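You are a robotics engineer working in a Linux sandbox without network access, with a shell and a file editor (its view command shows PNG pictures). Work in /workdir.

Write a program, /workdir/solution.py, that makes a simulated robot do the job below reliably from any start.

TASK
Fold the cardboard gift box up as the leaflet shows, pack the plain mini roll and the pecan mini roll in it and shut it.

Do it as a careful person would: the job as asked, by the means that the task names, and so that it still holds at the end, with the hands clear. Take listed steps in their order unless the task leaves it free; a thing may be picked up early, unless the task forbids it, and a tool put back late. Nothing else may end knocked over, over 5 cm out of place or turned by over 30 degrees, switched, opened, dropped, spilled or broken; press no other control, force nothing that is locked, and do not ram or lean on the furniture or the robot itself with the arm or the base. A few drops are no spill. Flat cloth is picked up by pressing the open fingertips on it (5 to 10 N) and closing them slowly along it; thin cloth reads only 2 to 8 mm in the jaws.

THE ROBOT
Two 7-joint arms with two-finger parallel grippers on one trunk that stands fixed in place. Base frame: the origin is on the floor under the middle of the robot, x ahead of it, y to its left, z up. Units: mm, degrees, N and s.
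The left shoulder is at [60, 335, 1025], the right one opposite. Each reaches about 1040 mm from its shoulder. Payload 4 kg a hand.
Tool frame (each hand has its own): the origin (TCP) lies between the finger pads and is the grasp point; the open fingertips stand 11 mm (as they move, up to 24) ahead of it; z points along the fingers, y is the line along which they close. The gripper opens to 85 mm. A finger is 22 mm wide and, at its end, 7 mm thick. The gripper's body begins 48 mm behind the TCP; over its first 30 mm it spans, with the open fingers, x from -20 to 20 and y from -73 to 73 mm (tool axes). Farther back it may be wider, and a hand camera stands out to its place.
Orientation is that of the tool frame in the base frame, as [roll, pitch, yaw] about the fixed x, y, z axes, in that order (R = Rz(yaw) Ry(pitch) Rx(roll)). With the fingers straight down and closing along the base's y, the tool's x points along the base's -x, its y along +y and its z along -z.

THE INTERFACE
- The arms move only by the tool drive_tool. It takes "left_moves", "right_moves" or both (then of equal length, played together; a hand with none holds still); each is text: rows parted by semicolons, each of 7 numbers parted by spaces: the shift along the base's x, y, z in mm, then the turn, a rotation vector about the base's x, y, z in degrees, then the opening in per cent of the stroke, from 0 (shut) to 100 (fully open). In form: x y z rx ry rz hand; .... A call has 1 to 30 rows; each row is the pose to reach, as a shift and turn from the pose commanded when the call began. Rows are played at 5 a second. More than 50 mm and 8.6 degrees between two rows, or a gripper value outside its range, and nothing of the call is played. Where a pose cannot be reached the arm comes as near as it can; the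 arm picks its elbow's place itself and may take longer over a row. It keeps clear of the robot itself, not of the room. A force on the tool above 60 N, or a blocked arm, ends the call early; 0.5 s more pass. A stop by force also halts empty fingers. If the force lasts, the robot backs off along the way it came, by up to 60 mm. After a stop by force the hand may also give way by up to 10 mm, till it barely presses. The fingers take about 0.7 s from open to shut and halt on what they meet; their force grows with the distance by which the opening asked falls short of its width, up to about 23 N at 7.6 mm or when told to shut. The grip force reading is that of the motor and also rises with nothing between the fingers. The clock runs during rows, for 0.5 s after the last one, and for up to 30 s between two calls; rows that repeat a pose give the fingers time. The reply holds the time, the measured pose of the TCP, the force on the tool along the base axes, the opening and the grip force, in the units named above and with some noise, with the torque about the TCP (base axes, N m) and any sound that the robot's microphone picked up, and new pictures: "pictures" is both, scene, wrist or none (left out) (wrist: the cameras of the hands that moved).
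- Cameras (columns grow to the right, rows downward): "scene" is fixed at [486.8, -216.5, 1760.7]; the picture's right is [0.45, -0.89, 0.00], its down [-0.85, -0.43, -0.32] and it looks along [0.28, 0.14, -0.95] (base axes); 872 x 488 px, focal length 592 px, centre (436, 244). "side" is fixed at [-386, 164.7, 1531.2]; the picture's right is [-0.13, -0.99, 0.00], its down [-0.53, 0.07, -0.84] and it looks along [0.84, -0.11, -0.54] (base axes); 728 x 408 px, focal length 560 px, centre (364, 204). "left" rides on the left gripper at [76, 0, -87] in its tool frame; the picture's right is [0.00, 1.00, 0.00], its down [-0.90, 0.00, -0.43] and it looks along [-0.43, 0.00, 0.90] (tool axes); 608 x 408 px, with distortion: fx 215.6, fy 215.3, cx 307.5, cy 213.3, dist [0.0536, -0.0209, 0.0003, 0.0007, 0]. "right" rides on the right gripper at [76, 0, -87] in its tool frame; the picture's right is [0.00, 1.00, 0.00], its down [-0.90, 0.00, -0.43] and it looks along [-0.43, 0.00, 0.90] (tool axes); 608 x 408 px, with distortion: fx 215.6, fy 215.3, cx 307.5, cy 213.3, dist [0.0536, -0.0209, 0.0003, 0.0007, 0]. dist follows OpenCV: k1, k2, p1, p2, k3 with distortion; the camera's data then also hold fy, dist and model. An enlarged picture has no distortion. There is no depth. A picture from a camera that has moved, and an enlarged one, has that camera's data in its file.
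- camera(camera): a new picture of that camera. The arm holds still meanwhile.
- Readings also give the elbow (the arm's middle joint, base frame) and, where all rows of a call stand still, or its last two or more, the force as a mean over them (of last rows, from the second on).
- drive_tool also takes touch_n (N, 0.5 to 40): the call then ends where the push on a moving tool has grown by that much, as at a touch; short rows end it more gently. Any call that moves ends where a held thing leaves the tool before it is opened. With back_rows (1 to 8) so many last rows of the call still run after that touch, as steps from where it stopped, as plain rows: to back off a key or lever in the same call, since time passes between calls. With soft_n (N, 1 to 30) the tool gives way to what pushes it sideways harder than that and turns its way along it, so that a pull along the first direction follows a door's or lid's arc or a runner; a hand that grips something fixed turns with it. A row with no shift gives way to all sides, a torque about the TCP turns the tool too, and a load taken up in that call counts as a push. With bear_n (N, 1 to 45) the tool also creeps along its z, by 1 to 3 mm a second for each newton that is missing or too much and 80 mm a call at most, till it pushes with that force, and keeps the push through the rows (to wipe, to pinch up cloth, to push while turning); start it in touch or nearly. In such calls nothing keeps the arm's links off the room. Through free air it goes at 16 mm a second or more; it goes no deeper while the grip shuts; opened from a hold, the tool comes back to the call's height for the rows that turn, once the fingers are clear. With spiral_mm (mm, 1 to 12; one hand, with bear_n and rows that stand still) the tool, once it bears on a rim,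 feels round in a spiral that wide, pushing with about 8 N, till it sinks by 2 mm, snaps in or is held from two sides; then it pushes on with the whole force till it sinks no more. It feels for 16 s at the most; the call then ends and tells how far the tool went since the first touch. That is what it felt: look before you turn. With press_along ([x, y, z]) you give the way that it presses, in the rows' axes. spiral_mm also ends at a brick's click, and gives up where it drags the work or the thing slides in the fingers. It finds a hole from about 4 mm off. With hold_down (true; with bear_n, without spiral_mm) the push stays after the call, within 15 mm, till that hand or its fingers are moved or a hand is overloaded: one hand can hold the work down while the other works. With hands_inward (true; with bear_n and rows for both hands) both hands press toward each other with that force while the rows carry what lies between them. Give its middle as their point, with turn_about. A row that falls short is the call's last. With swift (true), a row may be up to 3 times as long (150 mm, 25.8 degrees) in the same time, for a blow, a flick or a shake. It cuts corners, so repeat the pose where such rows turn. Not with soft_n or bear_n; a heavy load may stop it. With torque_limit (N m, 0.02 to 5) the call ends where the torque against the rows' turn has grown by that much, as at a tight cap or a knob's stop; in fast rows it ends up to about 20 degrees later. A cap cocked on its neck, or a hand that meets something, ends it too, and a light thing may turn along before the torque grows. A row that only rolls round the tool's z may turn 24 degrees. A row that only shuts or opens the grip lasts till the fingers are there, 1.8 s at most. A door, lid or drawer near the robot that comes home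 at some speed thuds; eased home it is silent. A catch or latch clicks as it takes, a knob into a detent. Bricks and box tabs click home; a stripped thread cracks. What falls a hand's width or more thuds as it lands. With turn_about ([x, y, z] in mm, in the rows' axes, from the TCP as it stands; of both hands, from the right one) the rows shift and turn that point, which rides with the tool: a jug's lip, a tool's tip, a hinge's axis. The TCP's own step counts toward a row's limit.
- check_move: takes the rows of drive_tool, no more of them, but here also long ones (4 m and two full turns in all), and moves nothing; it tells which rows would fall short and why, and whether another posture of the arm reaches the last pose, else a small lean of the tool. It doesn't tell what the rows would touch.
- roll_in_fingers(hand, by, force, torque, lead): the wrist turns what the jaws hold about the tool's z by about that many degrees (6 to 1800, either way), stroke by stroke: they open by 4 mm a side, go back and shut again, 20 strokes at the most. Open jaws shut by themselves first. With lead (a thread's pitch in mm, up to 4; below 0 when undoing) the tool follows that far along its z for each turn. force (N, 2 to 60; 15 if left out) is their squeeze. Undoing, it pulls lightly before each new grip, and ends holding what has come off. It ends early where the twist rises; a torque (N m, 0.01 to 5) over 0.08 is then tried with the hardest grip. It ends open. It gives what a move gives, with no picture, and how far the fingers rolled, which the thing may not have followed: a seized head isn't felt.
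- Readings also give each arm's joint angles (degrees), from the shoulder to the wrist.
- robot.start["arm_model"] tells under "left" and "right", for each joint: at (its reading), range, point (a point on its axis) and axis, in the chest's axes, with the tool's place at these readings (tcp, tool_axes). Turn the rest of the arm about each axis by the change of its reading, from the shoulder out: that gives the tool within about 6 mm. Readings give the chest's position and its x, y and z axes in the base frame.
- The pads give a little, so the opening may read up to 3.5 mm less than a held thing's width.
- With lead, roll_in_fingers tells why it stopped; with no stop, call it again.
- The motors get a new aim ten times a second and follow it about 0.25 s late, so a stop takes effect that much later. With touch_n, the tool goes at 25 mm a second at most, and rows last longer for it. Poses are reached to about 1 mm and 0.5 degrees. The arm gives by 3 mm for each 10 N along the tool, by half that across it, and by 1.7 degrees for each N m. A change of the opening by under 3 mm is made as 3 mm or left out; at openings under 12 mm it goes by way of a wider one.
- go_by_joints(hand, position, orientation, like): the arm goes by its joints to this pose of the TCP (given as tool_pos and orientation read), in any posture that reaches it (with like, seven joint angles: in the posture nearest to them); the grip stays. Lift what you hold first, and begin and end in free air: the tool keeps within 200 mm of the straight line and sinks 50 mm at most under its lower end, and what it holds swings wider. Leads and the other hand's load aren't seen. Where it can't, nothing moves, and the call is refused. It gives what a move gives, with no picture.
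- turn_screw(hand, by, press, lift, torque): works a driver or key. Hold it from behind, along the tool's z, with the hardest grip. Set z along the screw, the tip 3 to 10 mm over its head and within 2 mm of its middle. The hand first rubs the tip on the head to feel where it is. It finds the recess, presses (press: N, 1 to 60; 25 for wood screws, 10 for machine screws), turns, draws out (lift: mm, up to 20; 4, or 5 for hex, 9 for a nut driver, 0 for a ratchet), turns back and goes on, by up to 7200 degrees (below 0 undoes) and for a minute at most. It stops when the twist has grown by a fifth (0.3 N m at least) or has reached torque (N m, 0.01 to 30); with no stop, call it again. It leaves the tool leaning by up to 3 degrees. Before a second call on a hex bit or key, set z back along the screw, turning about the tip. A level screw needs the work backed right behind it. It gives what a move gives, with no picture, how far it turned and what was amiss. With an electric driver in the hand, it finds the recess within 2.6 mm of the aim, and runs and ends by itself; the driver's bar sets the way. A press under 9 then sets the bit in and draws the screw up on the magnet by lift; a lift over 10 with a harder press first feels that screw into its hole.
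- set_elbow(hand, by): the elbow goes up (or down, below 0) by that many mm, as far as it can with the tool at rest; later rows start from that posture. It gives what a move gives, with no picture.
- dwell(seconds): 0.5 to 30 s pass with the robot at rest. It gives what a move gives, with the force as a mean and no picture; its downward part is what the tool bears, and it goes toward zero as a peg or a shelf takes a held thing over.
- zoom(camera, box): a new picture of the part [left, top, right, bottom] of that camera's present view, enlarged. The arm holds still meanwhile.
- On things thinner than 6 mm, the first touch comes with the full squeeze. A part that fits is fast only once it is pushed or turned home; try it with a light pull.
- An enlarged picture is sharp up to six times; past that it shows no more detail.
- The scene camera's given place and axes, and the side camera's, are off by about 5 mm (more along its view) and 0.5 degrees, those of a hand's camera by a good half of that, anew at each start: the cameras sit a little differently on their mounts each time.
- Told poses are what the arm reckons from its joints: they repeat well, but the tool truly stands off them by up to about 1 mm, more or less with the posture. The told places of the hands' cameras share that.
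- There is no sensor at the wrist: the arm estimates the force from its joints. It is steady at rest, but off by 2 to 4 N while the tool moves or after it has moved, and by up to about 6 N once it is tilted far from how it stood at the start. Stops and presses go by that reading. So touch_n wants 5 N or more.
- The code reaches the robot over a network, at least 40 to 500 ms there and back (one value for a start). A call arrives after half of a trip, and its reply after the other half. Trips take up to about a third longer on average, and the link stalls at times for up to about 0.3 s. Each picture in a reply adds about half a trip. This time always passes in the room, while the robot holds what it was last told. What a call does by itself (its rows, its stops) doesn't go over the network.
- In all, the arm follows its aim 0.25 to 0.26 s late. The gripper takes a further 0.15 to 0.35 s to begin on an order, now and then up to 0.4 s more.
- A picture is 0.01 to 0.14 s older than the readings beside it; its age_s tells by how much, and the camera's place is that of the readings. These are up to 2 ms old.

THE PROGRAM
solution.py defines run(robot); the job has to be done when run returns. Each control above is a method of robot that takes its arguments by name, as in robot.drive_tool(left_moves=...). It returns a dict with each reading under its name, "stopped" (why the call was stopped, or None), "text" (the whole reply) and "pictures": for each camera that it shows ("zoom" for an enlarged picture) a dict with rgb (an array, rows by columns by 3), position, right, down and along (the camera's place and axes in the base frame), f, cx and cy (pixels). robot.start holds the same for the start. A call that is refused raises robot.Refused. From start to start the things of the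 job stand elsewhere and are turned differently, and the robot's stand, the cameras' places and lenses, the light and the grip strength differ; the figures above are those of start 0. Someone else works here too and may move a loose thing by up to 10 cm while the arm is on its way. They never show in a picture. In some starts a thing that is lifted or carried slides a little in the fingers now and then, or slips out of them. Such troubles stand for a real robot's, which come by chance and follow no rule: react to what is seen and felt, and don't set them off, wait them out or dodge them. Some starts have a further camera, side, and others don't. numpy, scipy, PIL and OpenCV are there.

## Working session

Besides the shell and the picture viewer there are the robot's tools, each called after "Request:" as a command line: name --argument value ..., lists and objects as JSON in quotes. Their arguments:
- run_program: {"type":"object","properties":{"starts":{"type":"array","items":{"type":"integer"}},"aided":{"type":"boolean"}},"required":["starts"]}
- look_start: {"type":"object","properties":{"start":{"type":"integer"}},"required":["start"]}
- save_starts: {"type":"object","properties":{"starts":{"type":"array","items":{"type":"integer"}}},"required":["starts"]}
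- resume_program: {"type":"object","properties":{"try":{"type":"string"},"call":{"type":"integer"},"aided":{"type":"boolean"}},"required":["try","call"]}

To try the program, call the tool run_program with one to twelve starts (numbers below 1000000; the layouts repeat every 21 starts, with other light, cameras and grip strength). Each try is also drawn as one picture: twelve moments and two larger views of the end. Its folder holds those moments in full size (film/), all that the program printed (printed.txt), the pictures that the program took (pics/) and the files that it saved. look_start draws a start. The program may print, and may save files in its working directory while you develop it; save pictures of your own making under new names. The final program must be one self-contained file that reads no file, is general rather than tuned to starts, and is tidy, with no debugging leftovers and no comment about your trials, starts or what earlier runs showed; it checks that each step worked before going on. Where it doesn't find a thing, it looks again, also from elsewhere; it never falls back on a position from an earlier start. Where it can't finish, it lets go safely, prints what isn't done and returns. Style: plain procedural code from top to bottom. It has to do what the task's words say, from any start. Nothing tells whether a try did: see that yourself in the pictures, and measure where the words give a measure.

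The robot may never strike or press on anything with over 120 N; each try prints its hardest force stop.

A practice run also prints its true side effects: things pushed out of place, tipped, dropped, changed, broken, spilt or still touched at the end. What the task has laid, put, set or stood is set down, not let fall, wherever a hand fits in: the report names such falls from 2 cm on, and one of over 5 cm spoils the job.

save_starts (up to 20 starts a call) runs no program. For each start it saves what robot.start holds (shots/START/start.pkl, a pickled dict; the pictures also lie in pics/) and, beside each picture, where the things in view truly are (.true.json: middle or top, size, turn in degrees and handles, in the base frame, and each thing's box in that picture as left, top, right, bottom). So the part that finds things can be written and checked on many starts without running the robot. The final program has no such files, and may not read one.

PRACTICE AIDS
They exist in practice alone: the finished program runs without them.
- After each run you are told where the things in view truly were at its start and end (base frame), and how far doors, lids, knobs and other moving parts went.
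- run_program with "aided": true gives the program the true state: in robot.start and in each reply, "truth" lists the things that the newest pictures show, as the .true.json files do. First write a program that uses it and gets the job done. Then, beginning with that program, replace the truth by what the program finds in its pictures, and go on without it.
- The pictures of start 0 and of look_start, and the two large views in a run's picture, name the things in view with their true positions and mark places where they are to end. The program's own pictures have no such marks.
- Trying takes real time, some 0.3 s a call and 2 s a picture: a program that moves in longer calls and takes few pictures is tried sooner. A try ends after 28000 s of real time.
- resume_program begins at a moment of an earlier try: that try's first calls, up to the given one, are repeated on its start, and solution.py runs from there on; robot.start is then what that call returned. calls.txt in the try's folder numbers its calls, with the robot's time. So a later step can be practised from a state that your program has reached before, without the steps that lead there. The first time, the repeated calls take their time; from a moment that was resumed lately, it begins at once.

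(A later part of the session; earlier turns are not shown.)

```bash
cd /workdir && cat src/e43.py && wc runs/089_start30/log.txt runs/089_start32/log.txt && head -c 9000 runs/089_start30/log.txt
```

```text
def troll(n,h='scene'):
    call('camera',camera=h); t=truth().get(n+' mini roll')
    return shift(z=t['centre'][2]-740)@flat_pose(*t['centre'][:2],t['yaw'])
def strobe(h,a,b,n,axis):
    g=state['aim'][h]; move(h,g,opening=a); call('dwell',seconds=.5); w0=width(h)
    r=call('drive_tool',pictures='none',**{h+'_moves':';'.join('%.2f %.2f 0 0 0 0 %.2f'%(*(axis[:2]*2.2*(k%2)),b/.85) for k in range(1,n+1))}); state['opening'][h]=b
    out='%.1f/%.1f%s'%(width(h),r[h+'_grip_force'],'!'*bool(r['stopped']))
    r=call('drive_tool',pictures='none',**{h+'_moves':'%.2f %.2f 0 0 0 0 %.2f'%(*(g-measured(h))[:2,3],b/.85)}); state['aim'][h]=measured(h)
    return '%d:%s>%.1f/%.1f%s'%(n,out,width(h),r[h+'_grip_force'],'!'*bool(r['stopped']))
def run(robot):
    begin(robot); map_room([as_view(p,c) for c,p in robot.start['pictures'].items()]); state['record']=False
    park('left'); park('right'); R=troll('pecan')
    cost,h,g=best_grasp('pecan',R,[0],range(-45,46,15)); wide,way=way_in(g)
    travel(h,shift(z=70)@R@roll_grasp(g,wide),wide)
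    for a in (46,40.4): print('air',a,*[strobe(h,a,37,1+k%3,R[:3,0]) for k in range(15)])
    grip(h,wide); move(h,R@roll_grasp(g,38),step=12)
    for a in (40.4,46): print('cake',a,*[strobe(h,a,37,1+k%3,R[:3,0]) for k in range(15)])
    print(call('check_move',**{h+'_moves':'0 0 1 0 0 0 50'}).keys())
    t=call('dwell',seconds=.5)['time']; print(call('set_elbow',hand=h,by=1)['time']-t)
    grip(h,50); nudge(h,60*Z)
   8  118 1537 runs/089_start30/log.txt
   9  138 1663 runs/089_start32/log.txt
  17  256 3200 total
air 46 1:37.2/0.0>37.2/0.1 2:37.2/0.1>37.2/0.0 3:37.2/0.0>37.2/0.0 1:37.2/0.0>37.2/0.0 2:37.2/0.2>37.2/0.0 3:37.2/0.0>37.2/0.0 1:37.2/0.1>37.2/0.1 2:37.2/0.1>37.2/0.0 3:37.2/0.1>37.2/0.1 1:37.2/0.2>37.2/0.2 2:37.2/0.1>37.2/0.0 3:37.2/0.0>37.2/0.1 1:37.2/0.0>37.2/0.1 2:37.2/0.1>37.2/0.0 3:37.2/0.1>37.2/0.1
air 40.4 1:37.2/0.1>37.2/0.0 2:37.2/0.1>37.2/0.0 3:37.2/0.1>37.2/0.1 1:37.2/0.0>37.2/0.1 2:37.2/0.0>37.2/0.1 3:37.2/0.1>37.2/0.1 1:37.2/0.1>37.2/0.1 2:37.2/0.0>37.2/0.0 3:37.2/0.2>37.2/0.1 1:37.2/0.1>37.2/0.0 2:37.6/0.0>37.6/0.1 3:37.6/0.1>37.6/0.0 1:37.6/0.1>37.6/0.0 2:37.6/0.0>37.6/0.0 3:37.6/0.0>37.6/0.1
    STOP stopped in row 1 (right hand): the held thing left the tool; the commanded pose is now the measured 
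    STOP stopped in row 2 (right hand): the held thing left the tool; the commanded pose is now the measured 
cake 40.4 1:37.6/1.2!>37.6/1.7 2:36.8/0.0!>36.8/0.6 3:37.2/0.9>37.2/0.8 1:37.2/0.8>37.2/0.7 2:37.6/0.7>37.6/0.7 3:37.6/0.3>37.6/0.4 1:37.6/0.4>37.6/0.6 2:36.8/0.7>36.8/0.2 3:36.8/0.9>36.8/0.9 1:37.2/0.8>37.2/0.1 2:37.2/0.8>37.2/1.1 3:37.6/0.3>37.2/1.0 1:37.6/0.5>37.6/0.2 2:37.6/0.1>37.6/0.1 3:36.8/0.9>36.8/1.5
cake 46 1:36.8/0.9>37.2/0.4 2:37.2/0.2>37.2/0.1 3:37.2/0.3>37.2/0.6 1:37.2/0.6>37.2/0.2 2:37.6/0.6>37.6/0.1 3:37.6/0.4>37.6/0.4 1:36.8/0.6>36.8/1.0 2:36.8/0.3>37.2/0.4 3:37.2/0.9>37.2/0.5 1:37.2/0.6>37.2/0.5 2:37.2/1.4>37.2/0.6 3:37.6/0.5>37.6/0.1 1:37.6/0.3>37.6/0.4 2:36.8/0.5>36.8/0.8 3:36.8/0.6>36.8/0.6
dict_keys(['stopped', 'text', 'every row is in reach', 'truth', 'pictures'])
1.0
```

```bash
cd /workdir && cat runs/089_start32/log.txt; cat lib/a_base.py
```

```text
air 46 1:37.4/0.1>37.4/0.1 2:37.4/0.1>37.4/0.1 3:37.4/0.0>37.4/0.0 1:37.4/0.1>37.4/0.0 2:37.4/0.1>37.4/0.1 3:37.4/0.0>37.4/0.1 1:37.4/0.0>37.4/0.1 2:37.4/0.2>37.4/0.2 3:37.4/0.0>37.4/0.0 1:37.4/0.1>37.4/0.0 2:37.4/0.0>37.4/0.0 3:37.4/0.2>37.4/0.2 1:37.4/0.1>37.4/0.0 2:37.4/0.1>37.4/0.1 3:37.4/0.1>37.4/0.1
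air 40.4 1:37.4/0.0>37.4/0.1 2:37.4/0.0>37.4/0.1 3:37.4/0.2>37.4/0.0 1:37.4/0.1>37.4/0.2 2:37.4/0.1>37.4/0.1 3:37.4/0.0>37.4/0.0 1:37.4/0.0>37.4/0.1 2:37.4/0.1>37.4/0.1 3:37.4/0.0>37.4/0.2 1:37.4/0.1>37.4/0.0 2:37.4/0.0>37.4/0.0 3:37.4/0.0>37.4/0.0 1:37.4/0.0>37.4/0.0 2:37.4/0.1>37.4/0.0 3:37.4/0.1>37.4/0.1
    STOP stopped in row 3 (right hand): the held thing left the tool; the commanded pose is now the measured 
    STOP stopped in row 1 (right hand): the held thing left the tool; the commanded pose is now the measured 
    STOP stopped in row 3 (right hand): the held thing left the tool; the commanded pose is now the measured 
cake 40.4 1:38.1/1.8>37.7/1.5 2:37.7/1.6>37.7/1.8 3:37.7/1.7!>37.7/1.9 1:35.1/4.7>39.6/9.1! 2:37.7/1.6>37.7/1.7 3:37.4/0.8!>37.4/0.0 1:37.4/0.1>37.4/0.2 2:37.4/0.6>37.4/0.3 3:37.7/0.1>37.7/0.1 1:37.7/0.2>37.7/0.1 2:37.7/0.3>37.7/0.3 3:36.6/0.4>36.6/0.5 1:36.6/0.7>36.6/0.6 2:37.4/0.1>37.4/0.2 3:37.4/0.8>37.4/0.1
cake 46 1:37.4/0.4>37.4/0.1 2:37.4/0.4>37.4/0.3 3:37.7/0.1>37.7/1.0 1:37.7/0.3>37.7/0.6 2:37.7/0.2>37.7/0.3 3:36.6/1.0>36.6/0.9 1:36.6/0.6>36.6/0.4 2:37.4/0.7>37.4/0.5 3:37.4/0.4>37.4/0.5 1:37.4/0.0>37.4/0.6 2:37.4/0.2>37.4/0.0 3:37.7/0.5>37.7/0.2 1:37.7/0.1>37.7/0.3 2:37.7/0.1>37.7/0.3 3:36.6/0.3>36.6/0.7
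dict_keys(['stopped', 'text', 'every row is in reach', 'truth', 'pictures'])
0.8999999999999773
import itertools
import re
from collections import Counter
from contextlib import suppress

import cv2
import numpy as np
from scipy.optimize import least_squares
from scipy.spatial import cKDTree
from scipy.spatial.transform import Rotation

HANDS = ("left", "right")
OTHER = {"left": "right", "right": "left"}
X, Y, Z = np.eye(3)
TABLE = 740.0

# What is known of the robot and the room while the job runs.
state = {}


class Trouble(Exception):
    """A step cannot be carried out."""


# ---------------------------------------------------------------- poses (4 x 4 matrices)

def unit(vector):
    vector = np.asarray(vector, float)
    return vector / np.linalg.norm(vector)


def shift(x=0.0, y=0.0, z=0.0):
    pose = np.eye(4)
    pose[:3, 3] = x, y, z
    return pose


def turn(axis, degrees, about=(0, 0, 0)):
    pose = np.eye(4)
    pose[:3, :3] = cv2.Rodrigues(unit(axis) * np.radians(degrees))[0]
    pose[:3, 3] = about - pose[:3, :3] @ about
    return pose


def aim(point, along, across):
    """The pose at a point whose z runs along one direction and whose y runs across."""
    along = unit(along)
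    across = unit(across - along * np.dot(across, along))
    pose = shift(*point)
    pose[:3, :3] = np.column_stack([np.cross(across, along), across, along])
    return pose


def carry(pose, points):
    """Points taken along by a pose, or by each of several."""
    origin = pose[..., :3, 3] if pose.ndim == 2 else pose[..., None, :3, 3]
    return np.asarray(points, float) @ np.swapaxes(pose[..., :3, :3], -1, -2) + origin


def flat_pose(x, y, yaw):
    """The pose, or poses, of something that lies on the table."""
    x, y, yaw = np.broadcast_arrays(x, y, np.radians(yaw))
    pose = np.tile(shift(z=TABLE), (*x.shape, 1, 1))
    pose[..., 0, 0], pose[..., 0, 1], pose[..., 0, 3] = np.cos(yaw), -np.sin(yaw), x
    pose[..., 1, 0], pose[..., 1, 1], pose[..., 1, 3] = np.sin(yaw), np.cos(yaw), y
    return pose


def yaw_of(pose):
    return np.degrees(np.arctan2(pose[..., 1, 0], pose[..., 0, 0]))


def place_of(pose):
    return np.array([*pose[:2, 3], yaw_of(pose)])


def wrapped(degrees):
    return (degrees + 180) % 360 - 180


def turn_between(first, second):
    """The rotation vector, in degrees, that takes one pose to another."""
    return np.degrees(Rotation.from_matrix(second[:3, :3] @ first[:3, :3].T).as_rotvec())


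def between(first, second, step=45.0, swing=8.0):
    """Poses on the straight way from one pose to another, without the first."""
    way, spin = second[:3, 3] - first[:3, 3], turn_between(first, second)
    count = int(max(1, np.ceil(np.linalg.norm(way) / step), np.ceil(np.linalg.norm(spin) / swing)))
    parts = np.arange(1, count + 1)[:, None] / count
    poses = np.tile(first, (count, 1, 1))
    poses[:, :3, 3] += parts * way
    poses[:, :3, :3] = Rotation.from_rotvec(parts * np.radians(spin)).as_matrix() @ first[:3, :3]
    return list(poses)


# ---------------------------------------------------------------- the arms

UPPER_ARM, FOREARM, WRIST_TO_TCP = 420.8, 314.4, 309.5
SHOULDER = {"left": np.array([60.0, 335, 1025]), "right": np.array([60.0, -335, 1025])}
REACH = 724.0
STROKE = 85.0
PAD = 22.0
HALF_TURN = turn(Z, 180)
IMPOSSIBLE = 10.0

# Balls (x, y, z, radius in the tool frame) that cover a hand; the first six ride with the fingers.
HAND_BALLS = np.array([
    [0, 4, 8, 13], [0, -4, 8, 13], [0, 9, -20, 17], [0, -9, -20, 17], [0, 40, -56, 24], [0, -40, -56, 24],
    [0, 0, -62, 28], [0, 0, -98, 44], [0, 0, -138, 46], [0, 0, -180, 48], [0, 0, -225, 48],
    [0, 0, -270, 50], [0, 0, -310, 56], [79, 0, -97, 30], [45, 0, -118, 24], [63, 24, -152, 38],
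    [63, -24, -152, 38], [-50, 0, -102, 24]], float)
BALL_TRAVEL = np.array([.5, -.5, .5, -.5, .17, -.17] + [0] * 12)
RADII = np.concatenate([HAND_BALLS[:, 3], [70] * 4, [85], [75] * 5])


def tip(opening):
    """How far the fingertips stand ahead of the TCP."""
    return float(np.interp(opening, [0, 20, 40, 60, 70, 85], [24.3, 23.9, 22.0, 18.3, 15.8, 11.0]))


def posture(hand, poses):
    """With the elbow up: wrist, elbow, the wrist's distance, and the elbow's and wrist's angles."""
    wrist = poses[..., :3, 3] - WRIST_TO_TCP * poses[..., :3, 2]
    way = wrist - SHOULDER[hand]
    distance = np.linalg.norm(way, axis=-1, keepdims=True)
    way = way / distance
    span = np.clip(distance, 150, UPPER_ARM + FOREARM - 1)
    ahead = (UPPER_ARM ** 2 - FOREARM ** 2 + span ** 2) / (2 * span)
    side = np.cross(Z, way)
    side /= np.linalg.norm(side, axis=-1, keepdims=True)
    upper = ahead * way + np.sqrt(UPPER_ARM ** 2 - ahead ** 2) * np.cross(way, side)
    lower = (span * way - upper) / FOREARM
    local = np.stack([np.cross(side, lower), side, lower], -2) @ poses[..., :3, :3]
    angles = np.degrees([np.arccos(np.clip((upper * lower).sum(-1) / UPPER_ARM, -1, 1)),
                         np.arctan2(local[..., 1, 2], local[..., 0, 2]),
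                         np.arccos(np.clip(local[..., 2, 2], -1, 1)),
                         np.arctan2(-local[..., 2, 1], local[..., 2, 0])])
    return wrist, SHOULDER[hand] + upper, distance[..., 0], angles


def balls(hand, poses, opening=0.0, elbow=None):
    """For each pose, the centres of the balls that cover the whole arm."""
    wrist, raised = posture(hand, poses)[:2]
    wrist, elbow = wrist[..., None, :], (raised if elbow is None else elbow)[..., None, :]
    parts = np.arange(1, 6)[:, None] / 5
    return np.concatenate([carry(poses, HAND_BALLS[:, :3] + np.multiply.outer(opening, np.outer(BALL_TRAVEL, Y))),
                           wrist + parts * (elbow - wrist), elbow + parts * (SHOULDER[hand] - elbow)], -2)


def arm_gap(first, second):
    """The least room between each of the first balls' runs (last axes: pose, ball) and all the second."""
    radii = np.resize(RADII[:second.shape[-2]], second.size // 3)
    second = second.reshape(-1, 3)
    squares = (first ** 2).sum(-1)[..., None] + (second ** 2).sum(1) - 2 * first @ second.T
    return ((np.sqrt(np.maximum(squares, 0)) - radii).min(-1) - RADII[:first.shape[-2]]).min((-1, -2))


def block_gap(centres, block, radii=RADII):
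    """The least room between each run of balls and a block, given as its pose and its two corners."""
    pose, low, high = block
    local = (centres - pose[:3, 3]) @ pose[:3, :3]
    outside = np.maximum(np.maximum(low - local, local - high), 0)
    return (np.linalg.norm(outside, axis=-1) - radii).min((-1, -2))


def shortfall(spare):
    """The cost of a margin: nothing from 1 up, 10 and more once it is used up."""
    return np.where(spare >= 0, 3 * np.maximum(1 - spare, 0) ** 2, IMPOSSIBLE - spare)


def joint_strain(hand, runs, reach=REACH):
    """How near to its limits an arm comes in each run of poses."""
    distance, (elbow, twist, bend, roll) = posture(hand, runs)[2:]
    twist, roll = (abs(np.unwrap(angle, period=360)).max(-1) for angle in (twist, roll))
    return sum(map(shortfall, [(reach - distance.max(-1)) / 25, (140 - elbow.max(-1)) / 15, (150 - twist) / 30,
                               (116 - bend.max(-1)) / 12, (bend.min(-1) - 12) / 15, (174 - roll) / 20]))


def strain(hand, runs, opening=0.0, blocks=None, reach=REACH):
    """How badly an arm manages each run of poses in the room: below 1 with ease, from 10 on not at all."""
    runs = np.asarray(runs)
    centres = balls(hand, runs, opening)
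    gap = np.min([block_gap(centres, block) for block in blocks or state["blocks"].values()], 0)
    height = (centres[..., 4:, 2] - RADII[4:]).min((-1, -2)) - TABLE
    return joint_strain(hand, runs, reach) + shortfall((gap - 10) / 30) + shortfall(height / 8)


# ---------------------------------------------------------------- driving

def call(control, **arguments):
    reply = getattr(state["robot"], control)(**arguments)
    state["reply"].update(reply)
    state["clicks"] += sum(line.count("click") for line in reply["text"].splitlines() if line.startswith("heard"))
    return reply


def measured(hand):
    pose = shift(*state["reply"][hand + "_tool_pos"])
    pose[:3, :3] = Rotation.from_euler("xyz", state["reply"][hand + "_orientation"], degrees=True).as_matrix()
    return pose


def given(hand):
    """How far a hand has given way to its load."""
    return (measured(hand) - state["aim"][hand])[:3, 3]


def force(hand):
    return np.array(state["reply"][hand + "_contact_force"])


def width(hand):
    return state["reply"][hand + "_grip_width"]


def drive(paths, openings=None, step=45.0, swing=8.0, may_stop=False, **options):
    """Take one hand or both through poses, with one opening (mm) a hand or one for each pose."""
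    rows = {}
    for hand, poses in paths.items():
        wanted = np.broadcast_to((openings or {}).get(hand, state["opening"][hand]), len(poses))
        last, rows[hand] = state["aim"][hand], []
        for pose, opening in zip(poses, wanted):
            rows[hand] += [(part, opening) for part in between(last, pose, step, swing)]
            last = pose
    count, first = max(map(len, rows.values())), 0
    while first < count:
        moves = {}
        for hand in rows:
            start = state["aim"][hand]
            part = [rows[hand][min(i, len(rows[hand]) - 1)] for i in range(first, min(count, first + 30))]
            moves[hand + "_moves"] = ";".join(
                " ".join("%.2f" % n for n in (*(pose - start)[:3, 3], *turn_between(start, pose), opening / STROKE * 100))
                for pose, opening in part)
            state["aim"][hand], state["opening"][hand] = part[-1]
        reply = call("drive_tool", pictures="none", **moves, **options)
        short = "out of reach" in reply["text"]
        if reply["stopped"] or short or "bear_n" in options:
            for hand in rows:
                state["aim"][hand] = measured(hand)
        if reply["stopped"]:
            press_again(rows)
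        brushed = re.match(r"stopped in row (\d+).*left the tool", reply["stopped"] or "")
        first += int(brushed[1]) if brushed else 30
        if brushed and not may_stop:
            continue
        if short or reply["stopped"] and not may_stop:
            raise Trouble("a move ended early: %s" % (reply["stopped"] or "out of reach"))
        if reply["stopped"]:
            break
    return reply


def press_again(moved):
    """A stop takes the load off both hands: put it back on one that was standing still."""
    for hand in set(HANDS) - set(moved):
        wanted, state["aim"][hand] = state["aim"][hand], measured(hand)
        if np.linalg.norm((wanted - state["aim"][hand])[:3, 3]) > 3 and hand == state["holder"]:
            move(hand, wanted, step=5)


def move(hand, *poses, opening=None, **options):
    return drive({hand: poses}, None if opening is None else {hand: opening}, **options)


def grip(hand, opening):
    """Open or shut the fingers where the hand stands."""
    return move(hand, *[state["aim"][hand]] * 3, opening=opening)


def nudge(hand, way, **options):
    return move(hand, shift(*way) @ state["aim"][hand], **options)


def swing_over(hand, first, second):
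    """Poses from one to another, rolled the way round that the wrist allows."""
    axis = np.cross(first[:3, 2], second[:3, 2]) + 1e-9 * X
    tilt = np.degrees(np.arccos(np.clip(first[:3, 2] @ second[:3, 2], -1, 1)))
    roll = yaw_of(np.linalg.inv(turn(axis, tilt) @ first) @ second)
    _, twist, bend, spin = posture(hand, np.array([first, second]))[3]
    change = spin[1] - spin[0] + (twist[1] - twist[0]) * np.cos(np.radians(bend.mean()))
    roll += 360 * np.round((change - roll) / 360)
    way = second[:3, 3] - first[:3, 3]
    count = int(max(1, np.ceil(np.linalg.norm(way) / 42), np.ceil(np.hypot(tilt, roll) / 7.8)))
    poses = [turn(axis, tilt * k / count) @ first @ turn(Z, roll * k / count) for k in range(1, count + 1)]
    for k, pose in enumerate(poses, 1):
        pose[:3, 3] = first[:3, 3] + way * k / count
    return poses


def route(hand, goal, opening):
    """The best way through free air to a pose, and its cost."""
    start = state["aim"][hand]
    other = balls(OTHER[hand], state["aim"][OTHER[hand]], state["opening"][OTHER[hand]])
    blocks = obstacles()
    ends = balls(hand, np.array([start, goal]), opening)
    room = min(25.0, arm_gap(ends, other) / 2 - 3)
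    floor = strain(hand, [[start], [goal]], opening, blocks).max()
    toward_shoulder = unit((SHOULDER[hand] - (start + goal)[:3, 3] / 2) * [1, 1, 0])
    sideways = np.cross(Z, toward_shoulder)
    best = (np.inf, None)
    for rise, back, aside in itertools.product((0, 70, 160, 260), (0, 100, 200), (0, 120, -120)):
        detour = rise * Z + back * toward_shoulder + aside * sideways
        if np.linalg.norm(detour) / 200 > best[0]:
            continue
        stops = [start, shift(*detour) @ start, shift(*detour) @ goal, goal] if detour.any() else [start, goal]
        poses = [pose for leg in zip(stops, stops[1:]) for pose in swing_over(hand, *leg)]
        cost = np.linalg.norm(detour) / 200 + max(0, strain(hand, poses, opening, blocks) - floor)
        cost += shortfall((arm_gap(balls(hand, np.array(poses), opening), other) - room) / 50)
        if hand in state["loads"]:
            load = carry(np.array(poses) @ state["loads"][hand], ROLL_CORE)
            cost += shortfall((min(block_gap(load, block, 21) for block in blocks) - 4) / 12)
        best = min(best, (cost, poses), key=lambda entry: entry[0])
    return best


def travel(hand, goal, opening=None):
    """Go through free air to a pose, and keep the elbow up."""
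    opening = state["opening"][hand] if opening is None else opening
    for _ in range(3):
        raise_elbow(hand)
        state["aim"][hand] = measured(hand)
        if abs(state["aim"][hand] - goal).max() < 1 and np.linalg.norm(turn_between(state["aim"][hand], goal)) < 1:
            return grip(hand, opening)
        cost, poses = route(hand, goal, max(opening, state["opening"][hand]))
        if cost >= 3 and OTHER[hand] not in state["busy"]:
            state["busy"].add(hand)
            park(OTHER[hand])
            state["busy"].discard(hand)
            cost, poses = route(hand, goal, max(opening, state["opening"][hand]))
        if cost >= IMPOSSIBLE:
            break
        try:
            for first in range(0, len(poses), 10):
                move(hand, *poses[first:first + 10], opening=opening)
                raise_elbow(hand)
        except Trouble:
            continue
        state["aim"][hand] = measured(hand)
        return
    raise Trouble("no free way for the %s hand" % hand)


def raise_elbow(hand):
    lack = posture(hand, measured(hand))[1][2] - state["reply"][hand + "_elbow"][2]
    if lack > 8:
        call("set_elbow", hand=hand, by=float(lack))


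def park(hand):
    """Take a hand out of the way, in front of its shoulder."""
    rest = aim(SHOULDER[hand] * [1, 1.17, 1] + (270, 0, 35), -Z, -Y)
    if np.linalg.norm((state["aim"][hand] - rest)[:3, 3]) > 5:
        travel(hand, rest)
```

```bash
cd /workdir && cat lib/b_box.py lib/e_plan.py
```

```text
# ---------------------------------------------------------------- the carton
# The box frame lies on the table under the middle of the base: x runs along the back wall, y towards the lid.

CARD = 3.0


def mirrored(half):
    return half + [(-x, y) for x, y in reversed(half)]


# Each panel: the panel it hangs on, a point of its crease, the way it extends, and its outline in the flat blank.
PANELS = {
    "base": (None, None, None, mirrored([(84, -61.6), (84, 61.7)])),
    "front wall": ("base", (0, -61.6), -Y, mirrored([(85.5, -61.6), (85.5, -110.6)])),
    "wall top": ("front wall", (0, -110.6), -Y, mirrored([(82, -110.6), (82, -117.2)])),
    "inner wall": ("wall top", (0, -117.2), -Y, mirrored([(82, -117.2), (78.5, -164.7)])),
    "back wall": ("base", (0, 61.7), Y, mirrored([(84.5, 61.7), (84.5, 110.6)])),
    "lid": ("back wall", (0, 110.6), Y, mirrored([(80, 110.6), (80, 223.8)])),
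    "flap": ("lid", (0, 223.8), Y, mirrored([(75, 223.8), (63.5, 264.8)])),
}
SIDES = {"left": -1, "right": 1}
for _name, _s in SIDES.items():
    PANELS[_name + " side"] = ("base", (84 * _s, 0), X * _s, [
        (x * _s, y) for x, y in [(84, -58.2), (133.3, -58.2), (133.3, 58.2), (84, 58.2)]])
    PANELS[_name + " front ear"] = (_name + " side", (109 * _s, -58.2), -Y, [
        (x * _s, y) for x, y in [(87, -58.2), (87, -118.4), (121, -118.4), (131.5, -98), (131.5, -58.2)]])
    PANELS[_name + " back ear"] = (_name + " side", (109 * _s, 58.2), Y, [
        (x * _s, y) for x, y in [(87, 58.2), (87, 115.2), (121, 115.2), (131.5, 95.5), (131.5, 58.2)]])
    PANELS[_name + " wing"] = ("lid", (79.5 * _s, 170), X * _s, [
        (x * _s, y) for x, y in [(80, 118), (88, 119), (97.5, 124), (106, 135), (120.7, 159), (120.7, 201.5), (80, 217.5)]])
LID = ["back wall", "lid", "flap", "left wing", "right wing"]
TRAY = [name for name in PANELS if name not in LID]
MAST = {"mast": (np.eye(4), np.array([-100, -110, 0]), np.array([110, 110, 2000]))}


def fold(name):
    """How far a panel is known to be bent at its crease."""
    return state["folds"].get(name, 0)


def locked(folds):
    """Whether the front wall is rolled over the ears and holds the tray together."""
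    return folds.get("front wall", 0) > 80 and folds.get("wall top", 0) > 60


def panel_pose(name, folds):
    """What takes a panel's points from the flat blank to their place in the box frame."""
    parent, crease, way, _ = PANELS[name]
    if parent is None:
        return np.eye(4)
    return panel_pose(parent, folds) @ turn(np.cross(way, Z), folds.get(name, 0), np.array([*crease, CARD / 2]))


def outline(name, folds, height=CARD / 2):
    return carry(panel_pose(name, folds), [(x, y, height) for x, y in PANELS[name][3]])


def carton_blocks():
    """Two blocks that hold the carton as it is folded now: one round the tray and one round the lid."""
    parts = [np.concatenate([outline(name, state["folds"]) for name in names]) for names in (TRAY, LID)]
    return [(state["box"], corners.min(0) - [0, 0, 50], corners.max(0)) for corners in parts]


def carton_top():
    return max(high[2] for _, _, high in carton_blocks())


def obstacles():
    return [*state["blocks"].values(), *(carton_blocks() if "box" in state else ())]


# ---------------------------------------------------------------- who does what, and where
# A stroke is a list of (pose in the box frame, opening); a way of doing a step is a list of strokes.

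def rim_points(folds, spacing):
    """Points along the edges of all the panels."""
    points = []
    for name in PANELS:
        corners = outline(name, folds)
        points += [np.linspace(a, b, 1 + int(np.linalg.norm(b - a) / spacing), endpoint=False)
                   for a, b in zip(corners, np.roll(corners, 1, 0))]
    return np.concatenate(points)


def above(pose, height):
    """The same pose with its fingertips at least at a height over the table."""
    return shift(z=max(0, height - carry(pose, (0, 0, tip(0)))[2])) @ pose


def hover(pose):
    return above(pose, carton_top() + 35)


def holds(points, *stages):
    """Poses (box frame) in which a shut fingertip presses on one of the points and clears the card, as it is folded
    now or at each of some stages."""
    card = cKDTree(np.concatenate([rim_points({**state["folds"], **stage}, 6) for stage in stages or [{}]]))
    found = []
    for point, azimuth, lean, roll in itertools.product(points, range(0, 360, 30), (30, 45), (0, 180)):
        pose = (shift(*point) @ turn(Z, azimuth) @ turn(Y, lean) @ aim((-PAD / 2, 0, tip(0)), -Z, Y)
                @ turn(Z, roll))
        if (card.query(carry(pose, HAND_BALLS[2:, :3]))[0] - HAND_BALLS[2:, 3]).min() > 2:
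            found.append([pose])
    return found


def both_rolls(ways):
    """Each way as it is, and with the hand rolled half round."""
    return [[[(pose @ roll, opening) for pose, opening in stroke] for stroke in way]
            for way in ways for roll in (np.eye(4), HALF_TURN)]


def leaning(way, degrees):
    """A way with the hand leaning along the box's x, about its fingertips."""
    return [[(turn(Y, degrees, carry(pose, (0, 0, tip(opening)))) @ pose, opening) for pose, opening in stroke]
            for stroke in way]


def sketch(way):
    """A few poses, with their openings, that stand for a whole way."""
    steps = [(hover(way[0][0][0]), way[0][0][1])]
    for stroke in way:
        steps += [stroke[k] for k in np.unique(np.linspace(0, len(stroke) - 1, 2 + len(stroke) // 6).astype(int))]
    return [np.array(part) for part in zip(*steps, (hover(steps[-1][0]), steps[-1][1]))]


def footing(boxes, ground, folds):
    """What it costs for the carton to stand at each pose: off other things, with the ground points on the table."""
    free = look_up("free", carry(boxes, rim_points(folds, 30))).min(-1)
    inside = look_up("inside", carry(boxes, [(x, y, 0) for x, y in ground + PANELS["base"][3]])).min(-1)
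    return shortfall((free - 2) / 25) + shortfall((inside + 5) / 20)


def placings():
    """The carton's pose and others that it could be given, with a first guess of what getting there costs."""
    x, y, yaw = place_of(state["box"])
    if handles():
        grid = np.mgrid[250:875:25, -550:575:25, 0:360:15]
    else:
        grid = np.mgrid[x - 210:x + 211:15, y - 210:y + 211:15, yaw:yaw + 0.5]
    places = np.vstack([(x, y, yaw), grid.reshape(3, -1).T])
    costs = (2 if handles() else 4) + np.hypot(places[:, 0] - x, places[:, 1] - y) / 300 + abs(wrapped(places[:, 2] - yaw)) / 150
    costs[0] = 0
    return flat_pose(*places.T), costs


def crowding(hand, runs, poses, openings, count=None):
    """What it costs for the other arm to be at each of its runs of poses while a hand is at its own."""
    gaps = arm_gap(balls(OTHER[hand], runs)[..., :count, :], balls(hand, poses, openings)[..., :count, :])
    return shortfall((gaps - 8) / 50)


def best_help(hand, box, runs, beside, first):
    """The cost and the run of poses with which the other hand best helps a hand that is at some poses."""
    costs = strain(OTHER[hand], box @ runs)
    good = costs < IMPOSSIBLE
    if good.any():
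        costs[good] += crowding(hand, box @ runs[good, first:], box @ beside[0], beside[1])
    return costs.min(), runs[costs.argmin(), 1:]


def choose(ways, presses, then, ground, hands):
    """The cheapest plan: where the carton stands and how it gets there, who works, which way, and who helps how."""
    boxes, costs = placings()
    costs += footing(boxes, ground, state["folds"])
    boxes, costs = boxes[costs < IMPOSSIBLE], costs[costs < IMPOSSIBLE]
    sketches, helps, options = [sketch(way) for way in ways], [[] for _ in ways], []
    for k, way in enumerate(ways):
        floor = 0
        for runs, beside, first in [(presses, sketches[k], 1)] * bool(presses) + [
                (runs, way[stroke][-1], 0) for runs, stroke in then]:
            runs = np.array([[hover(run[0]), *run] for run in runs])
            tight = crowding("left", runs[:, first:], *beside, len(HAND_BALLS))
            helps[k].append((runs[tight < IMPOSSIBLE], beside, first))
            floor += tight.min()
        for hand in hands:
            bounds = costs + floor + joint_strain(hand, boxes[:, None] @ sketches[k][0])
            options += [(bounds[n], n, hand, k) for n in np.flatnonzero(bounds < IMPOSSIBLE)]
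    best, slides = {"cost": IMPOSSIBLE + 4}, {}
    for bound, n, hand, k in sorted(options)[:8000]:
        if bound >= best["cost"] - 0.5:
            break
        parts, chosen = [costs[n], strain(hand, boxes[n] @ sketches[k][0], sketches[k][1])], []
        for task in helps[k]:
            if max(parts) < IMPOSSIBLE and sum(parts) < best["cost"]:
                cost, run = best_help(hand, boxes[n], *task)
                parts.append(cost)
                chosen.append(run)
        if max(parts) < IMPOSSIBLE and sum(parts) < best["cost"]:
            if n not in slides:
                slides[n] = (0, None) if np.allclose(boxes[n], state["box"]) else best_slide(boxes[n])
            if slides[n][0] < IMPOSSIBLE and sum(parts) + slides[n][0] < best["cost"]:
                best = {"cost": sum(parts) + slides[n][0], "slide": slides[n][1], "hand": hand, "way": ways[k],
                        "runs": chosen, "box": boxes[n], "parts": parts}
    if "hand" not in best:
        raise Trouble("there is no place where the hands can do this")
    return best


# ---------------------------------------------------------------- moving the carton

def pinch_at(point, across):
    """Fingers down, with their tips at a point and closing along a direction."""
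    return aim(point, -Z, across) @ shift(z=-tip(0))


def handles():
    """Poses (box frame) in which a hand can hold a side wall."""
    return [turn(X, lean, np.array([0, 0, 26.0])) @ pinch_at((84 * s, 0, 26), X) @ turn(Z, roll)
            for side, s in SIDES.items() if fold(side + " side") > 75
            for lean in (0, 25, -25) for roll in (0, 180)]


def best_slide(goal):
    """The cost and the (hand, grasp, poses of the carton) of the best way to slide the carton to a pose."""
    start = place_of(state["box"])
    spin = wrapped(yaw_of(goal) - start[2])
    grasps = np.array(handles() or [turn(Z, roll) @ aim((0, 20, CARD + tip(STROKE)), -Z, Y) for roll in range(0, 360, 60)])
    rim = rim_points(state["folds"], 20)
    least = min(10, look_up("free", carry(np.array([state["box"], goal]), rim)).min() - 3)
    spots = sorted(start[:2] + np.mgrid[-240:241:60, -240:241:60].reshape(2, -1).T,
                   key=lambda spot: np.linalg.norm(spot - start[:2]) + np.linalg.norm(spot - goal[:2, 3]))
    best = (IMPOSSIBLE, None)
    for spot, angle in itertools.product([None, *spots], (spin, spin - 360 * np.sign(spin))):
        end = np.array([*goal[:2, 3], start[2] + angle])
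        stops = [start, end] if spot is None else [start, np.r_[spot, start[2]], np.r_[spot, end[2]], end]
        places = np.concatenate([np.linspace(a, b, 2 + int(np.linalg.norm((b - a) / (25, 25, 6))))[1:]
                                 for a, b in zip(stops, stops[1:])])
        boxes = flat_pose(*np.vstack([start, places]).T)
        cost = len(places) / 100
        if cost > best[0] - 0.5 or look_up("inside", carry(boxes, [(0, 30, 0)])).min() < 25 \
                or look_up("free", carry(boxes, rim)).min() < least:
            continue
        for hand in HANDS:
            costs = cost + strain(hand, boxes[np.linspace(0, len(places), 8).astype(int)] @ grasps[:, None], 30)
            if costs.min() < best[0]:
                best = (costs.min(), (hand, grasps[costs.argmin()], boxes))
    return best


def slide(hand, grasp, boxes):
    """Slide the carton over the table, by a wall or, while it has none, under two fingertips."""
    walled, opening = bool(handles()), 18 if locked(state["folds"]) else 38
    park(OTHER[hand])
    arrive(hand, grasp, opening if walled else STROKE)
    work(hand, shift(z=6) @ grasp, grasp)
    if walled:
        pinch(hand, "the wall")
    move(hand, *boxes @ shift(z=1.5 if walled else -5) @ grasp, step=30 if walled else 12)
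    state["box"] = boxes[-1]
    if walled:
        work(hand, grasp)
        grip(hand, opening)
    inspect()


# ---------------------------------------------------------------- working on the carton

def work(hand, *poses, **options):
    """Move a hand through poses given in the box frame."""
    return move(hand, *[state["box"] @ pose for pose in poses], **options)


def play(hand, *strokes):
    for stroke in strokes:
        work(hand, *[pose for pose, _ in stroke], opening=[opening for _, opening in stroke])
        say('stroke', hand)


def pinch(hand, what):
    """Shut the fingers, and make sure that there is card between them."""
    grip(hand, 0)
    if width(hand) < 1.2:
        raise Trouble("the fingers missed " + what)


def arrive(hand, pose, opening):
    """Bring a hand over a pose in the box frame, and look again at where the carton is."""
    travel(hand, state["box"] @ hover(pose), opening)
    state["busy"].add(hand)
    glance(hand)
    work(hand, hover(pose))


def press_on(hand, pose, newtons):
    """Hold the carton down with a fingertip."""
    arrive(hand, pose, 0)
    work(hand, shift(z=6) @ pose)
    unloaded, spot = force(hand)[2], measured(hand)[:2, 3]
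    work(hand, shift(z=-newtons / 4) @ pose, step=5)
    for _ in range(4):
        lack = newtons - (force(hand)[2] - unloaded)
        if lack < 4:
            break
        nudge(hand, (*np.clip(spot - measured(hand)[:2, 3], -3, 3), -min(lack / 2, 6)), step=3)
    state["holder"] = hand


def arrange(ways, presses=(), then=(), ground=(), hands=HANDS):
    """Plan a step, and put the carton where it can be done."""
    for _ in range(5):
        plan = choose(ways, presses, then, list(ground), hands)
        print('PLAN %.1f' % plan['cost'], np.array(plan['parts']), plan['hand'], plan['box'][:2, 3].round(), round(float(yaw_of(plan['box']))), 'slide' * (plan['slide'] is not None))
        if plan["slide"] is None:
            return plan
        slide(*plan["slide"])
    raise Trouble("the carton does not go where it is needed")


def prepare(ways, presses=(), newtons=0, ground=(), then=()):
    """Arrange a step, set the holding hand down and bring the working one up.

    Each of then is a choice of runs for the other hand, and the stroke after which it makes one of them.
    """
    plan = arrange(both_rolls(ways), presses, then, ground)
    hand, way = plan["hand"], plan["way"]
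    park(hand if presses else OTHER[hand])
    if presses:
        press_on(OTHER[hand], plan["runs"][0][0], newtons)
    arrive(hand, *way[0][0])
    return hand, way, *plan["runs"][1:]


def withdraw(hand):
    """Raise a hand until its fingertips are over the carton's top, and park it."""
    lack = TABLE + carton_top() + 25 - carry(state["aim"][hand], (0, 0, tip(0)))[2]
    if lack > 0 and hand in state["busy"]:
        with suppress(Trouble):
            nudge(hand, lack * Z)
    state["busy"].discard(hand)
    if hand == state["holder"]:
        state["holder"] = None
    park(hand)


def let_go():
    """Take both hands off the carton, the holding one last."""
    for hand in sorted(HANDS, key=lambda hand: (hand not in state["busy"], hand == state["holder"])):
        withdraw(hand)
```

```bash
cd /workdir && cat lib/f_ops.py
```

```text
# ---------------------------------------------------------------- folding
# Folded card springs back by about two fifths, so each panel is bent past its place and kept there a while.

def jaws(outer, inner, z):
    """Fingers down, with the faces of their pads at two places along the box and their tips at a height."""
    return aim((0, (outer + inner) / 2, z + tip(inner - outer)), -Z, Y), inner - outer


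def placed(pose, strokes):
    return [[(pose @ part, opening) for part, opening in stroke] for stroke in strokes]


def raise_side(side):
    """Lift a side off the table by its edge with one pad, and bend it over."""
    name, s, length, peak = side + " side", SIDES[side], 49.3, 156

    def pad_at(reach, height, opening=70):
        pose = shift(s * (84 + reach), 0, height) @ turn(Y, 3.5 * s) @ aim((0, 0, 0), -Z, s * X)
        return pose @ shift(0, -opening / 2, -tip(opening)), opening

    def pad_on(angle, opening=70, back=0):
        cos, sin = np.cos(np.radians(angle)), np.sin(np.radians(angle))
        radius = length if angle < 90 else length - 11
        below = np.interp(angle, [30, 60, 80], [4, 8, 11]) if angle < 90 else 0
        return pad_at(radius * cos + 1.5 * sin - 1 + back, 1.5 + radius * sin - 1.5 * cos - below, opening)

    start = fold(name)
    hand, (down, up, upright, over, away) = prepare([[
        [pad_at(length + 7, 6), pad_at(length + 7, -1.5), pad_at(length, -1.5)] if start < 25
        else [pad_at(length + 7, 8), pad_at(length * np.cos(np.radians(start)), length * np.sin(np.radians(start)) - 10)],
        [pad_on(angle) for angle in np.linspace(np.clip(start, 50, 75), 75, 4)],
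        [pad_on(angle) for angle in (87, 95, 102)],
        [pad_on(104, opening) for opening in np.linspace(65, 15, 11)]
        + [pad_on(angle, 15) for angle in np.linspace(110, peak, 6)],
        [pad_on(angle, 15) for angle in np.linspace(peak, 100, 4)] + [pad_at(1, length + 8, 15)]]],
        holds([(-45 * s, 0, CARD), (-25 * s, 45, CARD), (-25 * s, -45, CARD)]), 28, [(145 * s, 15), (145 * s, -15)])
    box, anchor = state["box"], measured(OTHER[hand])[:2, 3]
    inward = -s * box[:3, 0]
    for rise in (32, 24) if start < 8 else (24,) if start < 25 else ():
        play(hand, down[:1])
        work(hand, *[pose for pose, _ in down[1:]], step=4)
        move(hand, *[shift(z=z) @ state["aim"][hand] for z in [0, 0, 0, 0, 0, 2, *range(4, rise, 3)]],
             bear_n=15, press_along=inward.tolist())
        say('bear', hand)
        state["aim"][hand] = shift(*(4 * inward)) @ state["aim"][hand]
    if start >= 25:
        play(hand, down)
    for stroke in (up, upright, over):
        state["box"] = shift(*(measured(OTHER[hand])[:2, 3] - anchor)) @ box
        play(hand, stroke)
        if stroke is not over:
            state["aim"][hand] = measured(hand)
    call("dwell", seconds=5)
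    play(hand, away)
    state["folds"].update({name: 87, name.replace("side", "front ear"): -12, name.replace("side", "back ear"): -12})


def fold_ear(side, end):
    """Pinch an ear and turn it in."""
    s, e = SIDES[side], 1 if end == "back" else -1
    crease = np.array([84 * s, 58.2 * e, 0])

    def on_ear(angle, opening=0, outward=0):
        return turn(Z * s * e, angle, crease) @ pinch_at(crease + (outward * s, 36 * e, 33), X), opening

    hand, (close, over, back) = prepare([[
        [on_ear(0, *step) for step in np.linspace((56, 14), (12, 1), 7)] + [on_ear(0, 12)],
        [on_ear(angle) for angle in np.linspace(0, 150, 20)],
        [on_ear(angle) for angle in np.linspace(150, 88, 9)] + [on_ear(88, 24)] * 3]],
        holds([(0, -130 * e, CARD), (-30 * s, -20 * e, CARD)]), 20, [(0, -130 * e)])
    play(hand, close)
    pinch(hand, "the ear")
    play(hand, over)
    call("dwell", seconds=4)
    play(hand, back)
    state["folds"]["%s %s ear" % (side, end)] = 88


# The two long strips: the way they lie, and how far their last crease and their edge are from the base.
STRIPS = {"front wall": (np.eye(4), 55.6, 101.9), "back wall": (HALF_TURN, 162.1, 204.3)}
STRIP_FOOT = np.array([0, -61.6, CARD / 2])


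def start_strip(wall):
    """Take the tray by its other end and tip it, so that the table bends a strip up far enough to get under it."""
    side, _, length = STRIPS[wall]
    places = (-48, 48) if wall == "front wall" else (0, -35, 35)
    ways = [placed(side, [[(pinch_at((x, 58, 22), Y), 34)],
                          [(turn(X, angle, STRIP_FOOT * [1, 1, 0]) @ pinch_at((x, 58, 22), Y), 0)
                           for angle in np.linspace(0, 50, 10)]]) for x in places]
    ground = [tuple(carry(side, (x, -55 - length, 0))[:2]) for x in (-40, 40)]
    hand, (down, tipping) = prepare(ways, ground=ground)
    play(hand, down)
    pinch(hand, "the tray")
    play(hand, tipping)
    call("dwell", seconds=4)
    play(hand, tipping[::-1] + down * 3)
    state["folds"][wall] = 20


def stand_up(wall, depth):
    """Strokes that push a strip upright with one pad and pinch it, so far below its edge."""
    side, _, length = STRIPS[wall]

    def behind_edge(angle, back=0, opening=42):
        y, z = -60.6 - back - length * np.cos(np.radians(angle)), length * np.sin(np.radians(angle))
        pose, opening = jaws(y, y + opening, z - np.interp(angle, (20, 40, 70, 89), (15, 22, 22, 15)))
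        return turn(X, np.interp(angle, (20, 70), (30, 0)), np.array([0, y, z])) @ pose, opening

    start = fold(wall)
    return placed(side, [
        [behind_edge(start, 28, 64)] + [behind_edge(angle, 0, opening) for angle, opening in np.linspace((start, 60), (89, 42), 12)],
        [jaws(-63.1, -63.1 + gap, length - below) for gap, below in np.linspace((38, 16), (15, 24), 4)]
        + [jaws(-63.1, -48.1, length - below) for below in np.linspace(24, depth, 4)]
        + [(jaws(-61.6, -61.6, length - depth)[0], 15)]])


def crease_end(wall, low, tilt):
    """Stand a strip up, pinch its last panel and bend that in by swinging the strip out under it."""
    side, radius, length = STRIPS[wall]
    hinge = STRIP_FOOT + radius * Z

    def pinched(angle, lean, opening=0):
        way = carry(turn(X, 90 - angle, STRIP_FOOT), hinge) - hinge
        return shift(*way) @ turn(X, -lean, hinge) @ jaws(-61.6, -61.6, length - 28)[0], opening

    way = stand_up(wall, 28) + placed(side, [
        [pinched(*step) for step in np.linspace((90, 0), (low, tilt), 14)],
        [pinched(*step) for step in np.linspace((low, tilt), (44, tilt - 20), 5)] + [pinched(44, tilt - 20, 48)] * 3
        + [(pinched(44, tilt - 20)[0] @ shift(z=-34), 48)]])
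    points = [(0, 48, CARD), (0, 55, CARD)] if wall == "front wall" else [(x, -22, CARD) for x in (0, -40, 40)]
    presses = holds(points, {}, {wall: 95}) if wall == "back wall" else holds(points)
    hand, (up, close, over, back) = prepare([placed(shift(x), way) for x in (-25, 25)], presses, 28)
    play(hand, up, close)
    pinch(hand, "the " + wall)
    play(hand, over)
    call("dwell", seconds=4)
    play(hand, back)
    state["folds"].update({wall: 44, "inner wall" if wall == "front wall" else "flap": tilt + 24})


def lock_front():
    """Roll the inner wall over the ears between the jaws, and press on the wall's top till its tabs click home."""
    def on_face(front, top, inner, radius, outer=None):
        folds = {"front wall": front, "wall top": top, "inner wall": inner}
        point = carry(panel_pose("inner wall", folds), (0, -117.2 - radius, 0))
        face = point[1] + 1 - 3.5 * (1 + np.clip((180 - front - top - inner) / 20, -1, 1))
        return jaws(face - 48 if outer is None else outer, face, point[2])

    def from_outside(front, lean, back=0):
        _, y, z = carry(panel_pose("front wall", {"front wall": front}), (0, -98, 0)) - back * Y
        return turn(X, lean, np.array([0, y, z])) @ jaws(y, y + 42, z)[0], 42

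    start = fold("front wall")
    if fold("wall top") + fold("inner wall") < 75:
        way = [[on_face(start - 14, 0, 44, 33)] + [on_face(front, 3, 50, 33) for front in np.linspace(start, 90, 6)],
               [on_face(90, *step) for step in np.linspace((5, 60, 33), (11, 95, 36), 5)]]
    else:
        way = [[from_outside(start, 40, 26)] + [from_outside(front, 40) for front in np.linspace(start, 90, 6)],
               [from_outside(90, lean) for lean in np.linspace(40, 0, 6)]]
    way += [[on_face(90, *step) for step in np.linspace((12, 103, 37, -72), (13, 135, 42, -63), 7)],
            [jaws(-63, -63 + gap, z) for gap, z in np.linspace((24, 17), (14, 15), 4)] + [(jaws(-57, -57, 15)[0], 0)] * 4]
    rolled = {"front wall": 90, "wall top": 86, "inner wall": 94}
    tops = [run for run in holds([(x, -56, 55) for x in (-55, 55)], rolled) if abs(run[0][1, 1]) > 0.8]
    hand, way, (top,) = prepare([placed(shift(x), way) for x in (40, -40)], holds([(0, 48, CARD), (0, 55, CARD)]), 30,
                                then=[(tops, -1)])
    play(hand, *way)
    state["folds"].update(rolled)
    withdraw(OTHER[hand])
    clamp, clicks = state["aim"][hand], state["clicks"]
    for _ in range(4):
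        move(hand, *[measured(hand)] * 3, shift(z=6) @ clamp, opening=13)
        press_on(OTHER[hand], top, 28)
        say('press', OTHER[hand], hand)
        pinch(hand, "the front wall")
        move(hand, shift(z=-20) @ clamp, step=1.3, may_stop=True)
        call("dwell", seconds=2)
        say('shut', OTHER[hand], hand)
        move(hand, measured(hand))
        grip(hand, 13)
        say('loose', OTHER[hand], hand)
        if state["clicks"] >= clicks + 2:
            break
        state["holder"] = None
        work(OTHER[hand], hover(top))
    grip(hand, 30)


def fold_wing(side):
    """One hand stands the lid up and clamps it while the other pushes a wing in."""
    s = SIDES[side]

    def pushing(angle, lean, clear=0):
        cos, sin = np.cos(np.radians(angle)), np.sin(np.radians(angle))
        normal, pose = np.array([s * sin, cos, 0]), turn(X, lean[1]) @ turn(Y, s * lean[0]) @ aim((0, 0, 0), -Z, Y)
        clear += CARD / 2 + abs(normal @ pose[:3, :2]) @ (PAD / 2, 7)
        radius = np.interp(angle, (0, 90, 170), (38, 31, 28))
        point = np.array([79.5 * s, 61.7, 120]) + radius * np.array([s * cos, -sin, 0]) + clear * normal
        return shift(*point) @ pose @ shift(z=-tip(0))

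    pushes = [[pose @ roll for pose in [pushing(0, lean, 14 + lean[1] / 2)] + [pushing(angle, lean) for angle in np.linspace(0, 175, 14)]]
              for lean in ((30, 0), (45, 0), (25, 25), (40, 25), (15, 10)) for roll in (np.eye(4), HALF_TURN)]
    ways = [leaning(stand_up("back wall", 59), lean) for lean in (0, -15 * s)]
    for way in ways:
        easing = [turn(X, -angle, STRIP_FOOT * [1, -1, 1]) @ way[-1][-1][0] for angle in np.linspace(0, 34, 6)]
        way.append([(pose, 0) for pose in easing] + [(easing[-1], 44)] * 3 + [(easing[-1] @ shift(z=-74), 44)])
    presses = holds([(x, -22, CARD) for x in (0, 40 * s)], {}, {"back wall": 95})
    hand, (up, close, back), push = prepare(ways, presses, 24, then=[(pushes, 1)])
    play(hand, up, close)
    pinch(hand, "the lid")
    nudge(hand, -2 * Z)
    state["folds"]["back wall"] = 90
    withdraw(OTHER[hand])
    travel(OTHER[hand], state["box"] @ hover(push[0]), 0)
    state["busy"].add(OTHER[hand])
    work(OTHER[hand], *push[:7]); say('mid', OTHER[hand], hand)
    work(OTHER[hand], *push[7:]); say('first', OTHER[hand], hand)
    nudge(OTHER[hand], np.clip(given(hand) - given(OTHER[hand]), -8, 8) * (1, 1, 0), step=4)
    call("dwell", seconds=5); say('peak', OTHER[hand], hand)
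    work(OTHER[hand], *push[:6:-1])
    state["folds"][side + " wing"] = 96
    withdraw(OTHER[hand])
    play(hand, back)
    state["folds"]["back wall"] = 44


def shut_lid():
    """With the jaws astride the lid's edge, push the lid over, tuck its flap in and press it home."""
    def on_card(panel, radius, back, slope, flap=0):
        pose = panel_pose(panel, {"back wall": back, "lid": 180 - back - slope, "flap": flap})
        return carry(pose, (0, PANELS[panel][1][1] + radius, 0))

    def behind(back, slope, lean, opening, off=0):
        angle = np.radians(min(slope, 90 + lean))
        point = on_card("lid", 113, back, slope) + (0, off + 15 * np.cos(angle), -15 * np.sin(angle))
        return turn(X, -lean, point) @ jaws(point[1] - opening, point[1], point[2])[0], opening

    def on_flap(back, slope, flap, opening):
        _, y, z = on_card("flap", 26, back, slope, flap)
        return jaws(y, y + opening, z)

    def on_lid(back, slope, front, lean=0):
        hinge = on_card("lid", 0, back, slope)
        point = np.array([0, front + 64, hinge[2] + (hinge[1] - front - 64) * np.tan(np.radians(slope))])
        return turn(X, -lean, point) @ jaws(front, *point[1:])[0], 64

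    start, bent = fold("back wall"), fold("lid")
    way = [[behind(start, 180 - start - bent, 20, 66, 24)]
           + [behind(*step, 20, 62) for step in np.linspace((start, 180 - start - bent), (86, 84), 9)],
           [behind(*step, 62) for step in np.linspace((88, 78, 20), (90, 48, 24), 6)] + [behind(90, 48, 24, 38)] * 3,
           [behind(90, *step, 38) for step in np.linspace((47, 18), (42, 0), 4)],
           [on_flap(*step) for step in np.linspace((88, 39, 62, 42), (85, 34, 72, 64), 6)],
           [on_flap(*step, 64) for step in np.linspace((83, 32, 76), (83, 23, 109), 9)],
           [on_lid(*step) for step in np.linspace((83, 21, -41.5), (85, 15, -45), 3)],
           [on_lid(*step) for step in np.linspace((85, 12, -50, 0), (90, -2.3, -60, 7), 6)]]
    corners = [[shift(x * s, -63, 52) @ turn(X, 22) @ turn(Y, s * aside) @ aim((-7 * s, -3, tip(0)), -Z, X) @ roll]
               for s in (-1, 1) for x in (40, 50) for aside in (30, 42) for roll in (np.eye(4), HALF_TURN)]
    hand, way = prepare([placed(shift(x), way) for x in (30, -30)], corners, 24)
    unloaded = force(hand)
    for stroke in way:
        for first in range(0, len(stroke), 3):
            play(hand, stroke[first:first + 3]); say('   holder', OTHER[hand])
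            if np.linalg.norm(force(hand) - unloaded) > 26:
                raise Trouble("the lid sticks")
    state["folds"].update({"back wall": 90, "lid": 90, "flap": 90})
    call("dwell", seconds=4); say('held', hand)
    nudge(hand, 15 * Z); say('up', hand)
    call('dwell', seconds=5); say('later', hand)
```

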